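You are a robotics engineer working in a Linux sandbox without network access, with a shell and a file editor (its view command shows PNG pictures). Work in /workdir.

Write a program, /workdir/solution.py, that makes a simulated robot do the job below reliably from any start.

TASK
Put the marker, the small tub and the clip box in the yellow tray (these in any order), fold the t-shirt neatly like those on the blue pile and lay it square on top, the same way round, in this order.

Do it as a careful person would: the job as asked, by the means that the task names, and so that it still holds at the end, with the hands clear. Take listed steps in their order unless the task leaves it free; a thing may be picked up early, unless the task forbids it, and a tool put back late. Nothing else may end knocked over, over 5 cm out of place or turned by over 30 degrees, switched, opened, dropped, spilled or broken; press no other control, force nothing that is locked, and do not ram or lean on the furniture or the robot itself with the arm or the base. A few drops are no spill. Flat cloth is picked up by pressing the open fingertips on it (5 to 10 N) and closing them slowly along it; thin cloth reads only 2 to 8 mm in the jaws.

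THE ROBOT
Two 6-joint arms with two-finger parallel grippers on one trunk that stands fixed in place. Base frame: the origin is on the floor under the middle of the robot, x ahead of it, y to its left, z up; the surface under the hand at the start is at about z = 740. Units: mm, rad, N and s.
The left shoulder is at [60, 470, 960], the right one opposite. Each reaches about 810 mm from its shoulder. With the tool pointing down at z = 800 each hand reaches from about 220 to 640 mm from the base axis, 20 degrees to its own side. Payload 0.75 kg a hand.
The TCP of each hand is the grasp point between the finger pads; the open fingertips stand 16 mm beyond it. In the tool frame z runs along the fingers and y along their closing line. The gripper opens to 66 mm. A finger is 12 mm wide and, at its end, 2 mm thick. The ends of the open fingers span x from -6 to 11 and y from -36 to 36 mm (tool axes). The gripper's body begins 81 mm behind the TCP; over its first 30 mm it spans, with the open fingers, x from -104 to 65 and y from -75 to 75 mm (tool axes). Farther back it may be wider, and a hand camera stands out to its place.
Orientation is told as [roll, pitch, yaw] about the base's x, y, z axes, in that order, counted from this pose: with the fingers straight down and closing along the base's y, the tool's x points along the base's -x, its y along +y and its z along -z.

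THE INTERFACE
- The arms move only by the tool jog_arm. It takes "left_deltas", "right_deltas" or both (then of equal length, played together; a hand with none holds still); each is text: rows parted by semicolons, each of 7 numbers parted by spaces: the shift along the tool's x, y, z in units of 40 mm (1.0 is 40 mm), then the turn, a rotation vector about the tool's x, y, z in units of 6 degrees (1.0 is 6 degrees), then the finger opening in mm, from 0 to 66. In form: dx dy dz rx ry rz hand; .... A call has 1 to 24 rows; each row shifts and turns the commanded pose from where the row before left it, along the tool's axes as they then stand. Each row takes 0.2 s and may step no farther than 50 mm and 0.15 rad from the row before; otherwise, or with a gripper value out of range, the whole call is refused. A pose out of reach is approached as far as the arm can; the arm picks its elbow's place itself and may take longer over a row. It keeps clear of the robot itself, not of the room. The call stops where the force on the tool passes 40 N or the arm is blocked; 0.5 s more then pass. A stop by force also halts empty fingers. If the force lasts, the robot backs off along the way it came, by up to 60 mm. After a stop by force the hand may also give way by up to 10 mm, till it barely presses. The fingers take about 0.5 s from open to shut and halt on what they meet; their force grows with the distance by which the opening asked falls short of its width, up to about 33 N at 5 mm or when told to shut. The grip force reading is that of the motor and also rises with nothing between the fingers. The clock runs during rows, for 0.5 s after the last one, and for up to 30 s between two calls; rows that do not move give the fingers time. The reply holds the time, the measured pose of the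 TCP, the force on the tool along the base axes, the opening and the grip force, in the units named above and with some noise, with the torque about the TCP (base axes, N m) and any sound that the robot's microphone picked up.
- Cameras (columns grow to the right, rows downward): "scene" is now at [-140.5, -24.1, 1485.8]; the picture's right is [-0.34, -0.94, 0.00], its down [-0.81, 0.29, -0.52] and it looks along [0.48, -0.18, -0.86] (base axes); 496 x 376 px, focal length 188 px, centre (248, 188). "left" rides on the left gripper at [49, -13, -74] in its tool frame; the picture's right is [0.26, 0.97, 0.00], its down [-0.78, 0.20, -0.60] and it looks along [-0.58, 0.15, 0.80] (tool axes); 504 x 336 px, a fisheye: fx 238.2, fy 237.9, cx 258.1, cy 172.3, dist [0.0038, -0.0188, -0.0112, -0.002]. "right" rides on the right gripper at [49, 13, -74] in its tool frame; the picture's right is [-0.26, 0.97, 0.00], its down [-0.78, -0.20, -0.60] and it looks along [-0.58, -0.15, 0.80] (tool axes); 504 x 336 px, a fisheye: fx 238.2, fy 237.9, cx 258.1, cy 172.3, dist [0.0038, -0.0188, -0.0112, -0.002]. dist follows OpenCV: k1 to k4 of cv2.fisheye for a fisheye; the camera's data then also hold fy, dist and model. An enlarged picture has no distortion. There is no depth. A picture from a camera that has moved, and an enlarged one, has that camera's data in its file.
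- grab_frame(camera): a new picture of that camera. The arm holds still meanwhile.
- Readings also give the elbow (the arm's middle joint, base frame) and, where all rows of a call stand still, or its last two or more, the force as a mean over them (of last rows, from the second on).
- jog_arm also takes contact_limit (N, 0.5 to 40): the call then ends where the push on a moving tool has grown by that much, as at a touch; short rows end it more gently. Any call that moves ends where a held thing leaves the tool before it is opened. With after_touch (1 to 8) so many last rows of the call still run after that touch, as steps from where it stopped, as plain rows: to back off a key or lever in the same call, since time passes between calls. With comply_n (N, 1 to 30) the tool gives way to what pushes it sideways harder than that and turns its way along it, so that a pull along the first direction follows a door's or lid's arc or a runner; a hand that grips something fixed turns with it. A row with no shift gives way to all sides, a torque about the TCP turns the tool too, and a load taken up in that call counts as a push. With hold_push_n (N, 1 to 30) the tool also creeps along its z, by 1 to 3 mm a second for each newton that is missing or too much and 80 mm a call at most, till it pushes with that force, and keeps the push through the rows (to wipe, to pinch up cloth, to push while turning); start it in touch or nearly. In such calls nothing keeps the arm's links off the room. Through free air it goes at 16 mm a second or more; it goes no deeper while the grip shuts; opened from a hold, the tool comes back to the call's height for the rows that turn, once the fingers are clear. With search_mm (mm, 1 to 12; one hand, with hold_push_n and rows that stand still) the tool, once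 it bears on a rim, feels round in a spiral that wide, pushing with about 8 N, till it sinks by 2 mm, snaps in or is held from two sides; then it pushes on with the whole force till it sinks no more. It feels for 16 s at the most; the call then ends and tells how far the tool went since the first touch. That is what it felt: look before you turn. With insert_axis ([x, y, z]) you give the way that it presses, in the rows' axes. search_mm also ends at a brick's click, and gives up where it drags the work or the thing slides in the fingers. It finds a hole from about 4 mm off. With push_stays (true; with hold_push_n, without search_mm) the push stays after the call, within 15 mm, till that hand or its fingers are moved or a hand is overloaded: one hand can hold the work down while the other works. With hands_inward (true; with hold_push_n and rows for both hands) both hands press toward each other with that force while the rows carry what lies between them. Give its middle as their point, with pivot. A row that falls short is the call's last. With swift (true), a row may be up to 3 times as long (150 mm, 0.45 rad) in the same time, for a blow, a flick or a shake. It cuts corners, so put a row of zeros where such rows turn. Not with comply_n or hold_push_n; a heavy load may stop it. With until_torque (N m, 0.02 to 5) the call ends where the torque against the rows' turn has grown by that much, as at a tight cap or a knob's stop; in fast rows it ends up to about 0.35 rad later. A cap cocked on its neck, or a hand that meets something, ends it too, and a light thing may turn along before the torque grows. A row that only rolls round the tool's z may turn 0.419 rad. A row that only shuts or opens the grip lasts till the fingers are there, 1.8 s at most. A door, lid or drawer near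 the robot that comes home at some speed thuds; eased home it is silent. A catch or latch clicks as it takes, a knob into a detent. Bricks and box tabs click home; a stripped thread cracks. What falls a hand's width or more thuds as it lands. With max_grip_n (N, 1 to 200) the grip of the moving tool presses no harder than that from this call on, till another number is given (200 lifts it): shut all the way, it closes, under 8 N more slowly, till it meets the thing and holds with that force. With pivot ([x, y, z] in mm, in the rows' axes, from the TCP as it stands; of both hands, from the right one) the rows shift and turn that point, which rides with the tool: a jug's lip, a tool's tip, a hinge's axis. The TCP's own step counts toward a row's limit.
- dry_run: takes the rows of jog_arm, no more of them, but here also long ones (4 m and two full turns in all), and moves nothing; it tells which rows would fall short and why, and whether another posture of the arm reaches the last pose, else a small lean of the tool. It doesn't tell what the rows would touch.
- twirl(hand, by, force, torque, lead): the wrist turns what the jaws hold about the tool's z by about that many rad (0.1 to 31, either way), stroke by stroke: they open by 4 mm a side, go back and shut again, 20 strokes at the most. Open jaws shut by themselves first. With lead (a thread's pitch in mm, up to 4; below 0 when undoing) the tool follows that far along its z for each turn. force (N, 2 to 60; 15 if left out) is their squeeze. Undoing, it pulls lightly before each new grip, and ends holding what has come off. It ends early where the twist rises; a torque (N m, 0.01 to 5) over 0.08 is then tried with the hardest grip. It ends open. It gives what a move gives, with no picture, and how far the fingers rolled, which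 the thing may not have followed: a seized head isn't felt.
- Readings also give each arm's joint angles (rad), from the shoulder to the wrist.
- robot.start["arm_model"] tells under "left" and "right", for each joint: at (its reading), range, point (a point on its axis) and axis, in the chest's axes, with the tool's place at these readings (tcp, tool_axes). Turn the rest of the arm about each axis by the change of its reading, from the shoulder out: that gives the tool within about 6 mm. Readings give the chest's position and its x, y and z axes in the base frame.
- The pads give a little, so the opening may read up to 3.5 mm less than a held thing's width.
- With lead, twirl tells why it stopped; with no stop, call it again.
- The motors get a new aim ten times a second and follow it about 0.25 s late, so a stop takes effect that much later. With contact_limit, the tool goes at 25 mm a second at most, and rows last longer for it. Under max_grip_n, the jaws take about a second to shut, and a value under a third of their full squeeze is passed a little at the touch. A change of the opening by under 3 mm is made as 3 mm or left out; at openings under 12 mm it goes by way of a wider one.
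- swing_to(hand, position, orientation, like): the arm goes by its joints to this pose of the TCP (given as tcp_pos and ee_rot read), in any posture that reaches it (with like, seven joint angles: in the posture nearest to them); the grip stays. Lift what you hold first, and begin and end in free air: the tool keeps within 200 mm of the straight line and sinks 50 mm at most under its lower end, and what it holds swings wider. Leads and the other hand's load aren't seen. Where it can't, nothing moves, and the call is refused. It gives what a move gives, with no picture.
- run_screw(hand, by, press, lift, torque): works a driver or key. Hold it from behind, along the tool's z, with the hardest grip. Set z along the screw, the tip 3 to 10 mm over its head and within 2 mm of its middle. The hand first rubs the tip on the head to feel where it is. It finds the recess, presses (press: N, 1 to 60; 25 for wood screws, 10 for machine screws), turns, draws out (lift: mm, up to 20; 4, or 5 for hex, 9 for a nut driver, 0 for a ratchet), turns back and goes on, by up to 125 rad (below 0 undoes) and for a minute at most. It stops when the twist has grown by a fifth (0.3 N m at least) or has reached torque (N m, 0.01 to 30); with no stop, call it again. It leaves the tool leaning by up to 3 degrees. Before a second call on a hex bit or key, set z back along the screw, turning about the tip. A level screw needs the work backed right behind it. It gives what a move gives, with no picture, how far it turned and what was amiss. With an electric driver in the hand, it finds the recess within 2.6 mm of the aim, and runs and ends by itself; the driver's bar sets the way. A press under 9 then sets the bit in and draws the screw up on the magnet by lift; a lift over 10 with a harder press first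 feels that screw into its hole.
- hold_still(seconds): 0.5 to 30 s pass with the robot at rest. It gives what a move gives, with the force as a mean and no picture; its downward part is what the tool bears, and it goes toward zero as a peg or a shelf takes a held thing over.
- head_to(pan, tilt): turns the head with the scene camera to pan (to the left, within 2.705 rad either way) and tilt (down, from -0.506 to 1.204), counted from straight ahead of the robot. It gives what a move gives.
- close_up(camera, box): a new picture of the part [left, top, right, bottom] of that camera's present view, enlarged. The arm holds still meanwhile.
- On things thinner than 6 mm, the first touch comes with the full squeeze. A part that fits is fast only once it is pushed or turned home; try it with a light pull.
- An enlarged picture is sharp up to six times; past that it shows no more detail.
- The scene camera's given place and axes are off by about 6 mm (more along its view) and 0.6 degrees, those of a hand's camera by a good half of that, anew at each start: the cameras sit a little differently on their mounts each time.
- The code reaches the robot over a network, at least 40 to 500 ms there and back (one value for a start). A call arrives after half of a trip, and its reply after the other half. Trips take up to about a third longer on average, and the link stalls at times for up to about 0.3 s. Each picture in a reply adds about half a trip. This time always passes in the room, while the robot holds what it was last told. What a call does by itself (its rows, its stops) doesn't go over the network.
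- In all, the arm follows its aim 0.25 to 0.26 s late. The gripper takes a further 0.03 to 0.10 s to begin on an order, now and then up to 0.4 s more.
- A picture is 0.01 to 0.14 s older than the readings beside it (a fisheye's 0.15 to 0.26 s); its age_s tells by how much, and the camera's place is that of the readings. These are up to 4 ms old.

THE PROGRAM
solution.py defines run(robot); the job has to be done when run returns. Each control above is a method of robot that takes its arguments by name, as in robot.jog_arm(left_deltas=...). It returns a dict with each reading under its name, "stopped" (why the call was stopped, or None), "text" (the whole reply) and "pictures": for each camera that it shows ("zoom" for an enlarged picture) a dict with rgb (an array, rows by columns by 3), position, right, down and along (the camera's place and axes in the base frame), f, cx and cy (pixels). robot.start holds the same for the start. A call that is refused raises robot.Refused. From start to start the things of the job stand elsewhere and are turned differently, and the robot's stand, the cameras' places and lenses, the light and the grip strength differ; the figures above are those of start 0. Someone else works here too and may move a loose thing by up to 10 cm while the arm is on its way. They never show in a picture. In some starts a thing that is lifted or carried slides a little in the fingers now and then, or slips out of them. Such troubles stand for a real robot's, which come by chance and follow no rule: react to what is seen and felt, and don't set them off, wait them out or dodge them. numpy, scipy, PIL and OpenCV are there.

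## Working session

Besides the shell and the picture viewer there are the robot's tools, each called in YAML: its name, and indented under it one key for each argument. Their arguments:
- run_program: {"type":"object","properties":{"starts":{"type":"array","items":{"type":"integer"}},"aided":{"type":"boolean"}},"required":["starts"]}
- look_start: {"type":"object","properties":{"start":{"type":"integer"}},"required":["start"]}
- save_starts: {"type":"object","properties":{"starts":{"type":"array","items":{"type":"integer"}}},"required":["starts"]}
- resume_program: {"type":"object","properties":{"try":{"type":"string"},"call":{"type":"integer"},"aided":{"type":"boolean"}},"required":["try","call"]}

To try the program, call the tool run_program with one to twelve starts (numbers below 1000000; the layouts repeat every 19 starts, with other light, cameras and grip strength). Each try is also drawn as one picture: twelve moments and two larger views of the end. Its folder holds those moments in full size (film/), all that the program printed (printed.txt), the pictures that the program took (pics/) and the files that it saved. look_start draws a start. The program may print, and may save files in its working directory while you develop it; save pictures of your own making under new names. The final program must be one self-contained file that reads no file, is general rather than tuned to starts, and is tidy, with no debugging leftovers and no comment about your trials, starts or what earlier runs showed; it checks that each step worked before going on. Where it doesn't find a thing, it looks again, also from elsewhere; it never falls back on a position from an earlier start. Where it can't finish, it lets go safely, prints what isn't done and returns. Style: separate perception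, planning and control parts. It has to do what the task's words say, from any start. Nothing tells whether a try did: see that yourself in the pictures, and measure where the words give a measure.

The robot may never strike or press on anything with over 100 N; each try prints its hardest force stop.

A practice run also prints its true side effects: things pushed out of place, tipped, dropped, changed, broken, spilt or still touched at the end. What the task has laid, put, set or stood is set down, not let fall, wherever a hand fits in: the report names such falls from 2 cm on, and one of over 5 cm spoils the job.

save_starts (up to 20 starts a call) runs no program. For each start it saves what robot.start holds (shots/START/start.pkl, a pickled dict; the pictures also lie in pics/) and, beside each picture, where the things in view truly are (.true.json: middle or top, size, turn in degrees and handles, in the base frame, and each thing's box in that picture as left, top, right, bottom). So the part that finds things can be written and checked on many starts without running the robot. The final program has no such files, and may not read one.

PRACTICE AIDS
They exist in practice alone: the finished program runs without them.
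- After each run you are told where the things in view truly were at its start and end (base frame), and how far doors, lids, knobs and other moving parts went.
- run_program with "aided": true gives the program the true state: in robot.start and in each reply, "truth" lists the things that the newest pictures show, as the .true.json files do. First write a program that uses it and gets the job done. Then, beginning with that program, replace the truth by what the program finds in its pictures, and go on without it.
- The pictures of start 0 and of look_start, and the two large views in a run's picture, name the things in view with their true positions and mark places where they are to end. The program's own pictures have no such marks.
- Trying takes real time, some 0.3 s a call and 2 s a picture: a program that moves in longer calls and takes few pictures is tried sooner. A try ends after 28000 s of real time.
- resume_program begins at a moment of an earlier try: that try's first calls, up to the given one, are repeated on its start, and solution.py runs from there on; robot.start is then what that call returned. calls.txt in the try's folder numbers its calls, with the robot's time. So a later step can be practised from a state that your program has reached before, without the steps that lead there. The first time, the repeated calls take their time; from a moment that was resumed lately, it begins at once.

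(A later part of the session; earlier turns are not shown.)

```bash
cd /workdir && ls p && wc -l p/*.py && cat mk.sh && cat tmp/ed.py && cat p/a_base.py p/b_see.py
```

```text
a_base.py
b1_things.py
b2_cloth.py
b_see.py
c1_things.py
c2_shirt.py
c_plan.py
d_ctl.py
e_steps.py
x_dbg.py
x_lay.py
x_probe.py
x_res.py
x_try.py
x_v.py
x_var.py
  140 p/a_base.py
   73 p/b1_things.py
   93 p/b2_cloth.py
  222 p/b_see.py
   73 p/c1_things.py
  158 p/c2_shirt.py
  121 p/c_plan.py
  274 p/d_ctl.py
  416 p/e_steps.py
   95 p/x_dbg.py
   38 p/x_lay.py
   33 p/x_probe.py
    1 p/x_res.py
   28 p/x_try.py
   22 p/x_v.py
   16 p/x_var.py
 1803 total
#!/bin/bash
cd /workdir/p; cat "$@" > ../solution.py; python3 -c "import ast;ast.parse(open('../solution.py').read())"
def sub(f,a,b):
    s=open(f).read(); assert s.count(a)==1,(f,a,s.count(a)); open(f,'w').write(s.replace(a,b))
def between(f,a,b,new):
    s=open(f).read(); assert s.count(a)==1,(f,a); i=s.index(a); j=s.index(b,i) if b else len(s); open(f,'w').write(s[:i]+new+s[j:])
A='p/a_base.py'; S='p/b_see.py'; B1='p/b1_things.py'; B='p/b2_cloth.py'; P='p/c_plan.py'; C1='p/c1_things.py'; C='p/c2_shirt.py'; D='p/d_ctl.py'; E='p/e_steps.py'; X='p/x_dbg.py'
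"""Puts three small things in a tray, folds a t-shirt and lays it on the pile.

Units are mm and degrees, in the base frame.  A hand's place is that of its fingertips.
"""
from contextlib import suppress
from dataclasses import dataclass, replace

import cv2
import numpy as np
from scipy import ndimage
from scipy.optimize import least_squares
from scipy.spatial.transform import Rotation
from scipy.stats import theilslopes

LEFT, RIGHT = HANDS = ('left', 'right')
SIDE = {LEFT: 1, RIGHT: -1}
TABLE = 740.0
TABLE_FRONT, TABLE_BACK, TABLE_LEFT, TABLE_RIGHT = 240.0, 930.0, 545.0, -1000.0
TABLE_COLOUR = (200, 195, 170)

UPPER_ARM, FOREARM, WRIST_TO_TCP, TCP_TO_TIP = 305.9, 300.0, 200.0, 16.0
UPPER_ARM_BEND = 0.1974
SHOULDER = {hand: np.array([60.0, 470.0 * SIDE[hand], 960.0]) for hand in HANDS}
TOOL_DOWN = np.diag([-1.0, 1.0, -1.0])
OPEN = 66.0


class Failure(Exception):
    """A step did not work."""


class Mishap(Failure):
    """The shirt did not behave; beginning anew with it may help."""


# ---------------------------------------------------------------- geometry

def vec(*values):
    return np.array(values, float)


def at(xy, height=0.0):
    """The point that lies height above the table at xy."""
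    return vec(xy[0], xy[1], TABLE + height)


def norm(v):
    return np.linalg.norm(v, axis=-1)


def unit(v):
    return v / (norm(v) + 1e-9)


def limited(v, most):
    return v * min(1.0, most / (norm(v) + 1e-9))


def heading(v):
    return np.degrees(np.arctan2(v[1], v[0]))


def toward(angle):
    return vec(np.cos(np.radians(angle)), np.sin(np.radians(angle)))


def wrap(angle, period=360.0):
    return (angle + period / 2) % period - period / 2


def spin(rotvec):
    """The matrix of a rotation vector given in degrees."""
    return Rotation.from_rotvec(np.radians(rotvec)).as_matrix()


def spin_of(matrix):
    return np.degrees(Rotation.from_matrix(matrix).as_rotvec())


def main_axis(points):
    """The middle of the points, the heading along which they spread most, and their length that way."""
    middle = points.mean(0)
    way = np.linalg.eigh(np.cov(points.T))[1][:, 1]
    return middle, heading(way), np.ptp(points @ way)


class Frame:
    """Places on a flat thing: v runs against its heading (down a shirt, from the collar), u across it to the left."""

    def __init__(self, origin, angle):
        self.origin, self.angle = np.asarray(origin, float), angle
        self.axes = np.array([toward(angle + 90), -toward(angle)])

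    def place(self, uv):
        return self.origin + np.asarray(uv, float) @ self.axes

    def local(self, xy):
        return (np.asarray(xy, float)[..., :2] - self.origin) @ self.axes.T

    def moved(self, uv, turn=0.0):
        return Frame(self.place(uv), self.angle + turn)

    def near(self, other, distance, turn, period=360.0):
        return norm(self.origin - other.origin) < distance and abs(wrap(self.angle - other.angle, period)) < turn


def azimuth(hand, point):
    return heading(np.asarray(point)[:2] - SHOULDER[hand][:2])


def arm_angles(hand, wrist):
    """Distance of the wrist from the shoulder, the shoulder's angle and the forearm's direction."""
    offset = wrist - SHOULDER[hand]
    radius, distance = norm(offset[..., :2]), norm(offset)
    span = np.clip(distance, 20.0, UPPER_ARM + FOREARM - 0.1)
    slope = np.arctan2(radius, offset[..., 2])
    at_shoulder = np.arccos((UPPER_ARM ** 2 + span ** 2 - FOREARM ** 2) / (2 * UPPER_ARM * span))
    at_wrist = np.arccos((FOREARM ** 2 + span ** 2 - UPPER_ARM ** 2) / (2 * FOREARM * span))
    level = np.sin(slope + at_wrist) / np.maximum(radius, 1.0)
    forearm = np.stack([offset[..., 0] * level, offset[..., 1] * level, np.cos(slope + at_wrist)], -1)
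    return distance, slope - at_shoulder - UPPER_ARM_BEND, forearm


def joint_axes(hand, tcp, axes):
    """Direction and a point of each of the six joint axes, from the shoulder out."""
    wrist = tcp - WRIST_TO_TCP * axes[:, 2]
    forearm = arm_angles(hand, wrist)[2]
    across = vec(*toward(azimuth(hand, wrist) + 90), 0)
    return [(vec(0, 0, 1), SHOULDER[hand]), (across, SHOULDER[hand]), (across, wrist - FOREARM * forearm),
            (forearm, wrist), (unit(np.cross(forearm, axes[:, 2])), wrist), (axes[:, 2], wrist)]


def arm_error(joints, error):
    """The motion (matrix, shift) from the read to the true tool, for six joint offsets and a shift."""
    matrix, shift = np.eye(3), error[6:9].copy()
    for turn, (_, point) in zip(spin([axis * offset for (axis, _), offset in zip(joints, error)]), joints):
        shift += matrix @ (point - turn @ point)
        matrix = matrix @ turn
    return matrix, shift


# ---------------------------------------------------------------- perception: cameras

class Camera:
    """A picture with the place and lens of the camera that took it."""

    def __init__(self, picture):
        self.rgb = np.ascontiguousarray(picture['rgb'])
        self.position = np.array(picture['position'], float)
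        self.axes = np.array([picture[key] for key in ('right', 'down', 'along')], float).T
        self.focal = vec(picture['f'], picture.get('fy', picture['f']))
        self.centre = vec(picture['cx'], picture['cy'])
        self.fisheye = picture['dist'] if picture.get('model') == 'fisheye' else None

    def placed(self, position, axes):
        other = object.__new__(Camera)
        other.__dict__.update(self.__dict__, position=position, axes=axes)
        return other

    def remounted(self, error):
        """The camera turned and shifted along its own axes."""
        return self.placed(self.position + self.axes @ error[3:6], self.axes @ spin(error[:3]))

    def carried(self, matrix, shift):
        return self.placed(matrix @ self.position + shift, matrix @ self.axes)

    def local(self, points):
        return (points - self.position) @ self.axes

    def project(self, points):
        local = self.local(points)
        flat, depth = local[..., :2], local[..., 2]
        if self.fisheye is None:
            scale, seen = 1 / np.maximum(depth, 1.0), depth > 1
        else:
            radius = norm(flat) + 1e-9
            angle = np.arctan2(radius, depth)
            scale, seen = angle * np.polyval([*self.fisheye[::-1], 1], angle ** 2) / radius, angle < 1.0
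        return np.where(seen[..., None], self.centre + self.focal * flat * scale[..., None], -99.0)

    def read(self, image, points):
        """What the image, which is of the picture's size, holds where the points are seen."""
        return ndimage.map_coordinates(image, np.moveaxis(self.project(points) - 0.5, -1, 0)[::-1], float, order=1)

    def hit(self, rays, z=TABLE):
        """Where rays, given in the camera's axes, meet the level z."""
        rays = rays @ self.axes.T
        return (self.position + rays * ((z - self.position[2]) / rays[..., 2:]))[..., :2]


class Map:
    """A grid over a part of the table, for views from above: rows run along -x, columns along -y."""

    def __init__(self, x_range, y_range, step):
        self.corner, self.step = vec(x_range[1], y_range[1]), step
        self.xy = np.stack(np.meshgrid(np.arange(x_range[1], x_range[0], -step),
                                       np.arange(y_range[1], y_range[0], -step), indexing='ij'), -1)

    def sample(self, camera, image, z=TABLE):
        """The image laid onto the level z, and where it covers the grid."""
        pixel = camera.project(np.dstack([self.xy, np.full(self.xy.shape[:2], z)])).astype(np.float32) - 0.5
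        covered = np.all((pixel > 1) & (pixel < vec(*image.shape[1::-1]) - 2), -1)
        return cv2.remap(image, pixel, None, cv2.INTER_LINEAR), covered

    def view(self, cameras, z=TABLE):
        out = np.zeros(self.xy.shape[:2] + (3,), np.uint8)
        for camera in cameras:
            image, covered = self.sample(camera, camera.rgb, z)
            out[covered] = image[covered]
        return out

    def place(self, cells):
        """xy of cells given as OpenCV points (column, row)."""
        return self.corner - self.step * np.asarray(cells, float)[..., ::-1]

    def cell(self, xy):
        return ((self.corner - np.asarray(xy)[..., :2]) / self.step)[..., ::-1]

    def read(self, image, xy):
        return ndimage.map_coordinates(image, np.moveaxis(self.cell(xy), -1, 0)[::-1], float, order=1, mode='nearest')


def channels(rgb):
    return np.moveaxis(rgb.astype(np.float32), -1, 0)


def is_table(rgb):
    r, g, b = channels(cv2.GaussianBlur(rgb, (0, 0), 1))
    return (g > 70) & (b < 1.02 * g) & (b > 0.5 * g) & (r < 1.3 * g) & (r > 0.75 * g)


def balanced(rgb):
    """The picture without its colour cast, which shows on the table."""
    tint = np.median(np.vstack([rgb[is_table(rgb)], TABLE_COLOUR]), 0) / TABLE_COLOUR
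    return (rgb * tint[1] / tint).astype(np.float32)


def is_blue(rgb):
    r, g, b = channels(rgb)
    return ((b - r) > 0.12 * (b + r + 20)) & (b > 1.08 * g)


def is_dark(rgb):
    return (rgb.max(-1) < 60) & (np.ptp(rgb, axis=-1) < 18)


def blobs(mask, least=1):
    """The connected parts of a mask that have at least so many cells, the largest first."""
    _, labels, stats, _ = cv2.connectedComponentsWithStats(mask.astype(np.uint8))
    areas = stats[1:, cv2.CC_STAT_AREA]
    return [labels == k + 1 for k in np.argsort(-areas) if areas[k] >= least]


def outline(grid, blob):
    contours = cv2.findContours(blob.astype(np.uint8), cv2.RETR_EXTERNAL, cv2.CHAIN_APPROX_NONE)[0]
    return grid.place(max(contours, key=len)[:, 0])


# ---------------------------------------------------------------- perception: calibration

class Calibration:
    """Finds the offsets of the joints and the camera mounts from the grain of the table top,
    which the hands' cameras and the scene camera see alike."""

    PATCH = 22
    SCENE_SPREAD = [0.4] * 3 + [4.5] * 3
    ARM_SPREAD = [1, 1, 1, 3, 3, 3] + [10, 10, 3] + [0.25] * 3 + [2.5] * 3

    def __init__(self):
        self.scene = np.zeros(6)
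        self.arm = {hand: np.zeros(9) for hand in HANDS}
        self.mount = {hand: np.zeros(6) for hand in HANDS}
        self.grid = Map((TABLE_FRONT + 10, 900), (-985, 510), 1.5)

    def tool_error(self, hand, tcp, axes):
        return arm_error(joint_axes(hand, tcp, axes), self.arm[hand])

    def grain(self, camera):
        brightness = np.log(camera.rgb[..., :2].mean(-1, dtype=np.float32) + 10)
        bare = cv2.erode(is_table(camera.rgb).astype(np.float32), np.ones((7, 7)))
        both, covered = self.grid.sample(camera, np.dstack([brightness, bare]))
        weight = (covered & (both[..., 1] > 0.9)).astype(np.float32)
        if camera.fisheye is not None:
            weight *= norm(self.grid.xy - camera.position[:2]) < 2 * (camera.position[2] - TABLE)
        fine, coarse = (cv2.GaussianBlur(both[..., 0] * weight, (0, 0), sigma)
                        / (cv2.GaussianBlur(weight, (0, 0), sigma) + 1e-4) for sigma in (1.3, 6))
        return np.clip(fine - coarse, -0.03, 0.03) * weight, weight

    def match(self, camera, reference, search):
        """Rays of the camera to patches of the table, and the patches' places in the reference."""
        grain, weight = self.grain(camera)
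        half, margin = self.PATCH, self.PATCH + search
        usable = cv2.blur(weight * reference[1], (2 * half, 2 * half)) > 0.8
        rays, places = [], []
        for row in range(margin, grain.shape[0] - margin, half):
            for col in range(margin, grain.shape[1] - margin, half):
                if not usable[row, col]:
                    continue
                score = cv2.matchTemplate(reference[0][row - margin:row + margin, col - margin:col + margin],
                                          grain[row - half:row + half, col - half:col + half], cv2.TM_CCOEFF_NORMED)
                _, best, _, (u, v) = cv2.minMaxLoc(score)
                if best > 0.35 and 0 < u < 2 * search and 0 < v < 2 * search:
                    fine = [(a - c) / (2 * (a - 2 * b + c) - 1e-9) for a, b, c in (score[v, u - 1:u + 2], score[v - 1:v + 2, u])]
                    rays.append(camera.local(at(self.grid.xy[row, col])))
                    places.append(self.grid.place(vec(col + u, row + v) - search + fine))
        return np.array(rays), np.array(places)

    def refine(self, camera, reference, error):
        """Matches from coarse to fine; gives the camera's error and the rays and places that agree with it."""
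        for search, tolerances in ((24, (10, 3, 1.5)), (8, (1.5,)), (4, (1.5,))):
            rays, places = self.match(camera.remounted(error), reference, search)
            if len(rays) < 10:
                return error, [], []
            for tolerance in tolerances:
                error = least_squares(lambda e: np.r_[(camera.remounted(e).hit(rays) - places).ravel(), e[:3] / 5, e[3:] / 15],
                                      error, loss='cauchy', f_scale=tolerance).x
        agree = norm(camera.remounted(error).hit(rays) - places) < 2.5
        agree &= agree.mean() >= 0.7
        return error, rays[agree], places[agree]

    def register(self, camera, reference, likely):
        """The best match from the likely error of the camera or, if that is poor, from others round it."""
        best = likely, [], []
        for guess in [likely] + [vec(*(6 * toward(angle)), 0, 0, 0, 0) for angle in range(0, 360, 60)]:
            best = max(best, self.refine(camera, reference, guess), key=lambda found: len(found[1]))
            if len(best[1]) >= 45:
                break
        return best

    def solve(self, scene_views, shots):
        """shots: (hand, read TCP, read tool axes, camera).  Tells whether there was enough to go by."""
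        reference = np.zeros((2,) + self.grid.xy.shape[:2], np.float32)
        for view in scene_views:
            seen = np.array(self.grain(view))
            reference = np.where(seen[1] > 0, seen, reference)
        scene, pairs, likely = scene_views[0], [], {hand: np.zeros(6) for hand in HANDS}
        for hand, tcp, axes, camera in shots:
            error, rays, places = self.register(camera, reference, likely[hand])
            if len(rays) >= 30:
                likely[hand] = error
                pairs.append((hand, joint_axes(hand, tcp, axes), camera, rays, scene.local(np.c_[places, np.full(len(places), TABLE)])))
        if any(sum(pair[0] == hand for pair in pairs) < 3 for hand in HANDS):
            return False
        spread = vec(*self.SCENE_SPREAD, *self.ARM_SPREAD, *self.ARM_SPREAD)
        usual = {hand: vec(450, 300 * SIDE[hand], 800) for hand in HANDS}

        def misfit(values):
            self.scene = values[:6]
            self.arm = {LEFT: values[6:15], RIGHT: values[21:30]}
            self.mount = {LEFT: values[15:21], RIGHT: values[30:36]}
            true_scene, out = scene.remounted(self.scene), [values / spread]
            for hand, joints, camera, rays, scene_rays in pairs:
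                true = camera.remounted(self.mount[hand]).carried(*arm_error(joints, self.arm[hand]))
                out.append((true.hit(rays) - true_scene.hit(scene_rays)).ravel() / 2.5)
            for hand, tcp in usual.items():
                matrix, shift = self.tool_error(hand, tcp, TOOL_DOWN)
                out.append((matrix @ tcp + shift - tcp) * vec(0.3, 0.3, 1.5))
            return np.concatenate(out)

        misfit(least_squares(misfit, np.zeros(len(spread)), loss='soft_l1', x_scale=spread, ftol=1e-4).x)
        return True
```

```bash
cd /workdir && cat p/c_plan.py p/c1_things.py p/c2_shirt.py
```

```text
# ---------------------------------------------------------------- planning: tool poses

WRIST_REACH, TRUNK_FRONT = 592.0, 200.0
UPRIGHT = np.zeros(2)
LEANS = np.arange(-60.0, 130.0, 0.25)


def tool_axes(yaw, tilt):
    """tilt is the direction in which the fingers point away from straight down, as long as the angle."""
    return spin(vec(tilt[1], -tilt[0], 0)) @ spin(vec(0, 0, yaw)) @ TOOL_DOWN


def yaw_and_tilt(axes, near):
    """The reverse of tool_axes, with the yaw that is nearest to the given one."""
    fingers = axes[:, 2]
    tilt = unit(fingers[:2]) * heading((-fingers[2], norm(fingers[:2])))
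    return near - spin_of(tool_axes(near, tilt).T @ axes)[2], tilt


def steepest_tilt(tip):
    """The most that a hand may lean without its body touching the table."""
    return 45 + 0.5 * max(tip[2] - TABLE - 20, 0)


def strain(hand, tip, tilts):
    """For each tilt, by how much the pose is beyond the arm, how straight the wrist is and how stretched the arm."""
    angles = np.radians(norm(tilts)) + 1e-9
    fingers = np.c_[np.radians(tilts) * (np.sin(angles) / angles)[:, None], -np.cos(angles)]
    distance, shoulder, forearm = arm_angles(hand, tip - (WRIST_TO_TCP + TCP_TO_TIP) * fingers)
    outward = toward(azimuth(hand, tip))
    bend = np.subtract(*(np.arctan2(v[:, :2] @ outward, -v[:, 2]) for v in (forearm, fingers)))
    beyond = (np.maximum(distance - WRIST_REACH, 0) + 200 * np.maximum(shoulder - 1.17, 0)
              + 100 * np.maximum(bend - 2.0, 0) + 10 * np.maximum(norm(tilts) - steepest_tilt(tip), 0))
    return beyond, 20 * np.maximum(0.6 - bend, 0), 20 * np.maximum(shoulder - 1.07, 0)


def nearest_tilt(hand, tip, wanted, way):
    """The tilt that the arm allows, changed from the wanted one along way, and by how much even that is beyond it."""
    tilts = wanted + np.outer(LEANS, way)
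    beyond, straight, stretched = strain(hand, tip, tilts)
    best = np.argmin(beyond + straight + stretched * max(1 - norm(wanted) / 15, 0) + 0.1 * abs(LEANS))
    return tilts[best], beyond[best]


def tool_pose(hand, tip, yaw, tilt=UPRIGHT):
    """Tool axes for the fingertips at tip, leaning outward as far as the reach needs it."""
    return tool_axes(yaw, nearest_tilt(hand, tip, tilt, toward(azimuth(hand, tip)))[0])


def within_reach(hand, tcp, axes):
    """The tool axes, leaned outward about the TCP just enough for the arm to get there."""
    angles = np.arange(0.0, 10.0, 0.25)
    poses = spin(np.outer(angles, unit(np.cross(axes[:, 2], tcp - SHOULDER[hand])))) @ axes
    distance, shoulder, _ = arm_angles(hand, tcp - WRIST_TO_TCP * poses[:, :, 2])
    return poses[np.argmin(np.maximum(distance - WRIST_REACH - 7, 0) + 200 * np.maximum(shoulder - 1.21, 0) + 0.1 * angles)]


def level_tilt(hand, tip, yaw, lean=0.0):
    """A tilt about the closing line, which keeps both fingertips level, and by how much it is beyond the arm."""
    way = toward(yaw) * (1 if toward(yaw) @ toward(azimuth(hand, tip)) > 0 else -1)
    return nearest_tilt(hand, tip, lean * way, way)


@dataclass(frozen=True)
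class Hold:
    """Where and how a hand puts its fingertips on cloth."""
    xy: np.ndarray
    yaw: float
    tilt: np.ndarray
    opening: float

    def above(self, height):
        return at(self.xy, height), self.yaw, self.tilt


def level_hold(hand, places, yaw, opening, lean=0.0, most_turn=60):
    """The hold with level fingertips at the first of the places that is within reach and clear of the trunk.
    Its yaw and outward lean are as near to the wanted ones as can be."""
    for xy in places:
        tip = at(xy + 8 * toward(azimuth(hand, xy)))
        for turn in sorted(range(-most_turn, most_turn + 1, 5), key=abs):
            if level_tilt(hand, tip, yaw + turn, lean)[1] < 0.5:
                hold = Hold(xy, yaw + turn, level_tilt(hand, at(xy), yaw + turn, lean)[0], opening)
                if (at(xy) - (WRIST_TO_TCP + TCP_TO_TIP) * tool_axes(hold.yaw, hold.tilt)[:, 2])[0] > TRUNK_FRONT:
                    return hold
    raise Mishap('a place on the cloth is out of reach')


def overreach(hand, tip, poses):
    """For each of several tool axes, by how much it is beyond the arm's reach and joints, or too flat for the table."""
    def angle(a, b):
        return np.degrees(np.arccos(np.clip(np.sum(a * b, -1) / (norm(a) * norm(b) + 1e-9), -1, 1)))

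    fingers = poses[:, :, 2]
    wrist = tip - (WRIST_TO_TCP + TCP_TO_TIP) * fingers
    distance, shoulder, forearm = arm_angles(hand, wrist)
    hinge, bend = np.cross(forearm, fingers), angle(forearm, fingers)
    excesses = (distance - WRIST_REACH, 200 * (shoulder - 1.15), angle(hinge, np.cross((0, 0, 1), wrist - SHOULDER[hand])) - 95,
                18 - bend, bend - 118, angle(hinge, poses[:, :, 1]) - 157, angle(fingers, vec(0, 0, -1)) - steepest_tilt(tip))
    return np.maximum(excesses, 0).sum(0)


def steady_path(hand, hold, ridge, tips, turns):
    """Way points through the tips for a hand that holds one end of a ridge of cloth, which is turned about the vertical.
    Where the arm needs it the hand rolls about the ridge; it pitches as little as it can, as that kinks the cloth."""
    roll, pitch = (grid.ravel() for grid in np.meshgrid(np.arange(-100.0, 101, 5), np.arange(-60.0, 61, 5)))
    stands = spin(np.outer(roll, ridge)) @ spin(np.outer(pitch, np.cross(ridge, (0, 0, 1)))) @ tool_axes(hold.yaw, hold.tilt)
    change = 2 * (np.subtract.outer(roll, roll) ** 2 + np.subtract.outer(pitch, pitch) ** 2)
    awkward = 0.1 * roll ** 2 + np.where(pitch > 0, 0.3, 1.0) * pitch ** 2
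    total, sources = change[np.argmin(awkward)], []
    for tip, turn in zip(tips, turns):
        ways = total + change
        sources.append(ways.argmin(1))
        total = ways.min(1) + awkward + 300 * overreach(hand, tip, spin(vec(0, 0, turn)) @ stands)
    path, best = [], np.argmin(total)
    for tip, turn, source in zip(tips[::-1], turns[::-1], sources[::-1]):
        path.append((tip, *yaw_and_tilt(spin(vec(0, 0, turn)) @ stands[best], hold.yaw + turn)))
        best = source[best]
    return path[::-1]


# ---------------------------------------------------------------- planning: the tray and the small things

@dataclass(frozen=True)
class Item:
    """How a small thing is taken: its width, the fingertips' height, the jaws' opening, the turns from its length
    and the shifts along it that a grasp may have, and its place (u, v) in the tray."""
    kind: Kind
    width: float
    height: float
    opening: float
    turns: tuple
    shifts: tuple
    slot: tuple
    rolls: bool = False


ITEMS = (Item(TUB, 49, 16, 66, tuple(range(-90, 90, 10)), (0,), (55, 25)),
         Item(BOX, 44, 6, 64, (0, -8, 8), (0, -12, 12), (-45, 22)),
         Item(MARKER, 17, 4, 42, (0, -10, 10, -20, 20, -30, 30), (0, -15, 15, -30, 30, -45, 45), (0, -40), rolls=True))
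TRAY_FLOOR = 4.0
TRAY_HANDLE = (108, -6)
TRAY_ASIDE = Frame((770, 472), 90)


@dataclass(frozen=True)
class Grasp:
    """shift is the grasp's distance from the thing's middle along the yaw; lean is (ahead, to the left)."""
    xy: np.ndarray
    yaw: float
    shift: float
    lean: np.ndarray

    def above(self, height):
        return at(self.xy, height), self.yaw, self.lean[0] * toward(self.yaw) + self.lean[1] * toward(self.yaw + 90)


def plan_grasp(item, frame, others):
    """The grasp of the left hand that is within reach, leans least and keeps clear of the others (kind, frame)."""
    leans = np.stack(np.meshgrid(np.arange(-45.0, 46), np.arange(-40.0, 41)), -1).reshape(-1, 2)
    outward, best = azimuth(LEFT, frame.origin), (np.inf, None)
    for turn in item.turns:
        yaw = outward + wrap(frame.angle - 90 + turn - outward, 180)
        axes = np.array([toward(yaw), toward(yaw + 90)])
        for shift in item.shifts:
            xy = frame.place((shift, 0))
            fingers = xy + np.outer([-1, 1], axes[1]) * (item.opening / 2 + 4)
            crowding = sum(np.maximum(12 - kind.distance(other, fingers), 0).sum() for kind, other in others)
            beyond, straight, stretched = strain(LEFT, at(xy, item.height), leans @ axes)
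            costs = (3 * beyond + straight + stretched + abs(leans) @ (0.05, 0.15 if item.rolls else 0.4) + 2 * crowding
                     + 0.1 * abs(shift) + (0.01 * abs(yaw - outward) if item.kind is TUB else 0.2 * abs(turn)))
            k = np.argmin(costs)
            if costs[k] < best[0] and beyond[k] < 25:
                best = costs[k], Grasp(xy, yaw, np.copysign(shift, (xy - frame.origin) @ axes[0]), leans[k])
    if best[1] is None:
        raise Failure(f'the {item.kind.name} is out of reach')
    return best[1]


def plan_set_down(item, grasp, tray):
    """The hand's pose that sets the thing level in its place in the tray."""
    slot = tray.place(item.slot)
    if item.kind is TUB:
        yaw = grasp.yaw + azimuth(LEFT, slot) - azimuth(LEFT, grasp.xy)
    else:
        yaw = grasp.yaw + wrap(tray.angle - 90 - grasp.yaw, 180)
    return Grasp(slot + grasp.shift * toward(yaw), yaw, grasp.shift, grasp.lean * (1, not item.rolls))


def lies_in(tray, kind, frame):
    ends = frame.place(np.outer([-1, 1], ((kind.size[0] - kind.size[1]) / 2, 0)))
    return TRAY.distance(tray, ends).max() < 4 - kind.size[1] / 2


# ---------------------------------------------------------------- planning: the shirt and the pile
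#
# The shirt is shaken out by a sleeve and a corner of its hem.  Lifted by a line across its middle and drawn over
# the table's edge, it comes to lie with its lower half underneath.  Lifted once more, by a line along one side,
# it is laid on the pile to and fro, which puts both sides and sleeves underneath.  Both hands are needed for
# that, so the pile is drawn between them and pushed back afterwards.

HEAP_TIPS = {LEFT: dict(direction=134, opening=48, margin=11), RIGHT: dict(direction=188, opening=56, margin=11)}
SMOOTHING_LINES, SMOOTH = (-152.0, 138.0), 18.0
CROSS_HOLDS = {LEFT: vec(-172, 373), RIGHT: vec(198, 361)}
SIDE_LINES = {LEFT: 143.0, RIGHT: 131.0}
HEM_MARGIN, FOLD_MARGIN = 20.0, 17.0
PILE_BETWEEN, PILE_GYRATION = Frame((438, -188), -21), 128.0
LIFT, DRAWING_HEIGHT = 55.0, 326.0


def carrying(holds, *legs, stretch=1.0):
    """For each leg, the way points of the hands that hold a ridge of cloth.  A leg is a list of stations: the place of
    the middle between the holds, how far the cloth has been turned, the height, and how much higher the left hand is."""
    middle = np.mean([hold.xy for hold in holds.values()], 0)
    stations, ends = [vec(*middle, 0, LIFT, 0)], [0]
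    for leg in legs:
        for xy, *rest in leg:
            way = vec(*xy, *rest, 0)[:5] - stations[-1]
            count = int(np.ceil((norm(way[[0, 1, 3]]) + 2.5 * abs(way[2])) / 60))
            stations += list(stations[-1] + np.outer(np.arange(1, count + 1) / count, way))
        ends.append(len(stations) - 1)
    paths = {}
    for hand, hold in holds.items():
        offset = vec(*(hold.xy - middle), 0)
        tips = [at((x, y), height + SIDE[hand] * rise / 2) + spin(vec(0, 0, turn)) @ offset * stretch
                for x, y, turn, height, rise in stations[1:]]
        paths[hand] = steady_path(hand, hold, unit(offset), tips, [station[2] for station in stations[1:]])
    return [{hand: path[first:last] for hand, path in paths.items()} for first, last in zip(ends, ends[1:])]


def plan_shaking_holds(cloth):
    """The two tips of the heap."""
    tips = {hand: cloth.outermost_hold(**tip) for hand, tip in HEAP_TIPS.items()}
    return {hand: level_hold(hand, [xy], yaw - 180, HEAP_TIPS[hand]['opening']) for hand, (xy, yaw) in tips.items()}


def plan_shaking(holds):
    """Lifts the shirt clear of the table, lowers it behind the table's front edge and draws it over that."""
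    def spread(*stations):
        return {hand: [(at((x, y + SIDE[hand] * 258), height), 0, UPRIGHT) for x, y, height in stations] for hand in HANDS}

    lift = spread((480, -80, 680))
    lift[LEFT].insert(0, (at(holds[LEFT].xy + (10, 45), 210), holds[LEFT].yaw))
    lift[RIGHT].insert(0, (at(holds[RIGHT].xy + (15, 0), 210), 0))
    lower = spread((300, 70, 560), (205, 70, 540), (215, 70, 260), (300, 70, 100))
    draw = {LEFT: [(at((712, 326), 100), 0), (at((727, 326), 35), 0)],
            RIGHT: [(at((662, -187), 70), 0), (at((686, -187), 20), 0)]}
    return lift, lower, draw


def open_hold(hand, shirt, u, v, opening):
    """A hold on the open shirt, moved toward its middle until it is within reach and well clear of the table's edge."""
    places = shirt.place([(u - np.copysign(inward, u), v) for inward in range(0, 120, 4)])
    return level_hold(hand, places[places[:, 0] > TABLE_FRONT + 32], shirt.angle - 90, opening, most_turn=15)


def plan_smoothing(shirt, hem, u):
    """Along the line at u, the left hand keeps the shoulder in place while the right one draws the hem to its full length."""
    starts = {LEFT: open_hold(LEFT, shirt, u, 114, 50), RIGHT: open_hold(RIGHT, shirt, u, hem(u) - 55, 50)}
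    return starts, {**starts, RIGHT: replace(starts[RIGHT], xy=starts[RIGHT].xy + (SHIRT_LENGTH - hem(u)) * shirt.axes[1])}


def plan_cross_holds(shirt):
    """Where the open shirt is taken across its middle."""
    return {hand: open_hold(hand, shirt, u, v, 56) for hand, (u, v) in CROSS_HOLDS.items()}


def plan_cross_fold(shirt, holds):
    """Turns the hanging shirt to face the robot, lowers it behind the table's front edge and draws it over that."""
    span = holds[LEFT].xy - holds[RIGHT].xy
    turn, y = 88.5 - heading(span), min(248 - shirt.local(holds[RIGHT].xy)[0], 72) + norm(span) / 2
    return carrying(holds, [(holds[RIGHT].xy + span / 2 + (15, 0), 0, 200), ((440, 100), turn - 55, 440), ((330, y), turn - 5, 450),
                            ((240, y), turn, 440)],
                    [((x, y), turn, height) for x, height in ((215, 400), (215, 270), (300, 140), (510, 80), (568, 28))])


def plan_unpleating(shirt, droop):
    """The left hand keeps the chest in place while the right one draws the drooping shoulder outward."""
    starts = {hand: level_hold(hand, shirt.place([place]), yaw, 36)
              for hand, place, yaw in ((LEFT, (-10, 170), -30), (RIGHT, (184, 122), 60))}
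    way = min(1.9 * droop, 55) * vec(0.95, -0.3) @ shirt.axes
    return starts, {**starts, RIGHT: replace(starts[RIGHT], xy=starts[RIGHT].xy + way)}


def plan_side_holds(shirt, fold):
    """Where the side of the cross-folded shirt is taken: near the fold, and just within the hidden hem.
    The right hand leans like the left one, to make room for it."""
    length = fold(SIDE_LINES[LEFT])
    level = max(np.clip(2 * length - SHIRT_LENGTH + HEM_MARGIN, 94, 140), 292 - shirt.place((SIDE_LINES[RIGHT], 0))[0])
    places = {hand: shirt.place([(SIDE_LINES[hand], v)]) for hand, v in ((LEFT, length - FOLD_MARGIN), (RIGHT, level))}
    left = level_hold(LEFT, places[LEFT], shirt.angle - 360, 56)
    lean = np.clip(norm(left.tilt) - 3, 18, 27)
    return {LEFT: left, RIGHT: level_hold(RIGHT, places[RIGHT], shirt.angle - 172, 64, lean)}


def plan_laying(shirt, fold, holds, pile, skew=0.0):
    """Shows the hanging shirt to the camera, turns it the pile's way round, draws its lower end onto the pile and lays
    the rest back over that.  skew is how much farther up the cloth the left hand holds it than the right one.
    What the left arm lacks of reach for the drawing is made up for by height."""
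    span, middle = holds[LEFT].xy - holds[RIGHT].xy, np.mean([hold.xy for hold in holds.values()], 0)
    level, turn = shirt.local(middle)[1] - fold(0) / 2 - 14, (pile.angle - shirt.angle) % 360
    farthest = at(pile.place((-165, level + norm(span) / 2)), PILE_HEIGHT + DRAWING_HEIGHT)
    short = np.clip(1.5 * (norm(farthest - SHOULDER[LEFT]) - 802), 0, 50)

    def over_pile(u, height, lead=0.0, rise=0.0):
        return pile.place((u, level)), turn - np.degrees(lead / norm(span)), PILE_HEIGHT + height, rise

    return carrying(
        holds, [(middle + (0, 30), 10, 250), ((430, 100), 48, 430), ((380, 40), 95, 445), ((387, 30), 110, 455)],
        [((400, 10), 135, 470, skew), over_pile(110, 470, 0, skew)],
        [over_pile(-50, DRAWING_HEIGHT + 20 + short, 0, skew), over_pile(short - 175, DRAWING_HEIGHT + short, 20, skew)],
        [over_pile(short / 2 - 153, 270, 14, skew), over_pile(-115, 225, 0.2 * skew, skew)],
        [over_pile(-45, 165, 0.5 * skew, 0.8 * skew), over_pile(30, 105, 0.7 * skew, 0.5 * skew)],
        [over_pile(90, 55, 0.7 * skew, 7 + 0.2 * skew), over_pile(120, 27, 0.7 * skew + 3, 11)], stretch=1.02)


def plan_drawing(pile, goal, grips):
    """Where the hands press on the pile's top, at the grips (u, v), and where they take it."""
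    starts, ends = {}, {}
    for hand, grip in grips.items():
        xy = pile.place(grip)
        yaw = azimuth(hand, xy) if len(grips) > 1 else 20
        starts[hand] = Hold(xy, yaw, level_tilt(hand, at(xy, PILE_HEIGHT), yaw)[0], 20 if len(grips) > 1 else OPEN)
        ends[hand] = replace(starts[hand], xy=goal.place(grip), yaw=yaw + goal.angle - pile.angle)
    return starts, ends


def pushed(pile, length, turn, count=6):
    """The places that the pile takes when it is pushed along an arc, square to its left side."""
    frames = [pile]
    for _ in range(count):
        frames.append(frames[-1].moved((0, 0), turn / count / 2).moved((-length / count, 0), turn / count / 2))
    return frames


def plan_push(pile, home, longest):
    """The first of the strokes that take the pile home: the way of the fingertips on its left side, and where it ends.
    The pile is steered by where along that side they push; the end near the robot is within better reach."""
    def misfit(values):
        length, rates, end = values[0], values[1:], pile
        for rate in rates:
            end = pushed(end, length, rate * length)[-1]
        return np.r_[(end.origin - home.origin) / 8, (end.angle - home.angle) / 5, rates / np.where(rates > 0, 0.2, 0.1)]

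    distance = norm(home.origin - pile.origin)
    count = int(distance / 200) + 1
    length, rate = least_squares(misfit, vec(distance / count + 10, *np.zeros(count)), x_scale=vec(50, *np.full(count, 0.1)),
                                 bounds=([10] + [-0.2] * count, [np.inf] + [0.3] * count)).x[:2]
    frames = pushed(pile, min(length, longest), rate * min(length, longest))
    return [frame.moved((PILE_HALF, PILE_GYRATION ** 2 * np.radians(rate))) for frame in frames], frames[-1]
```

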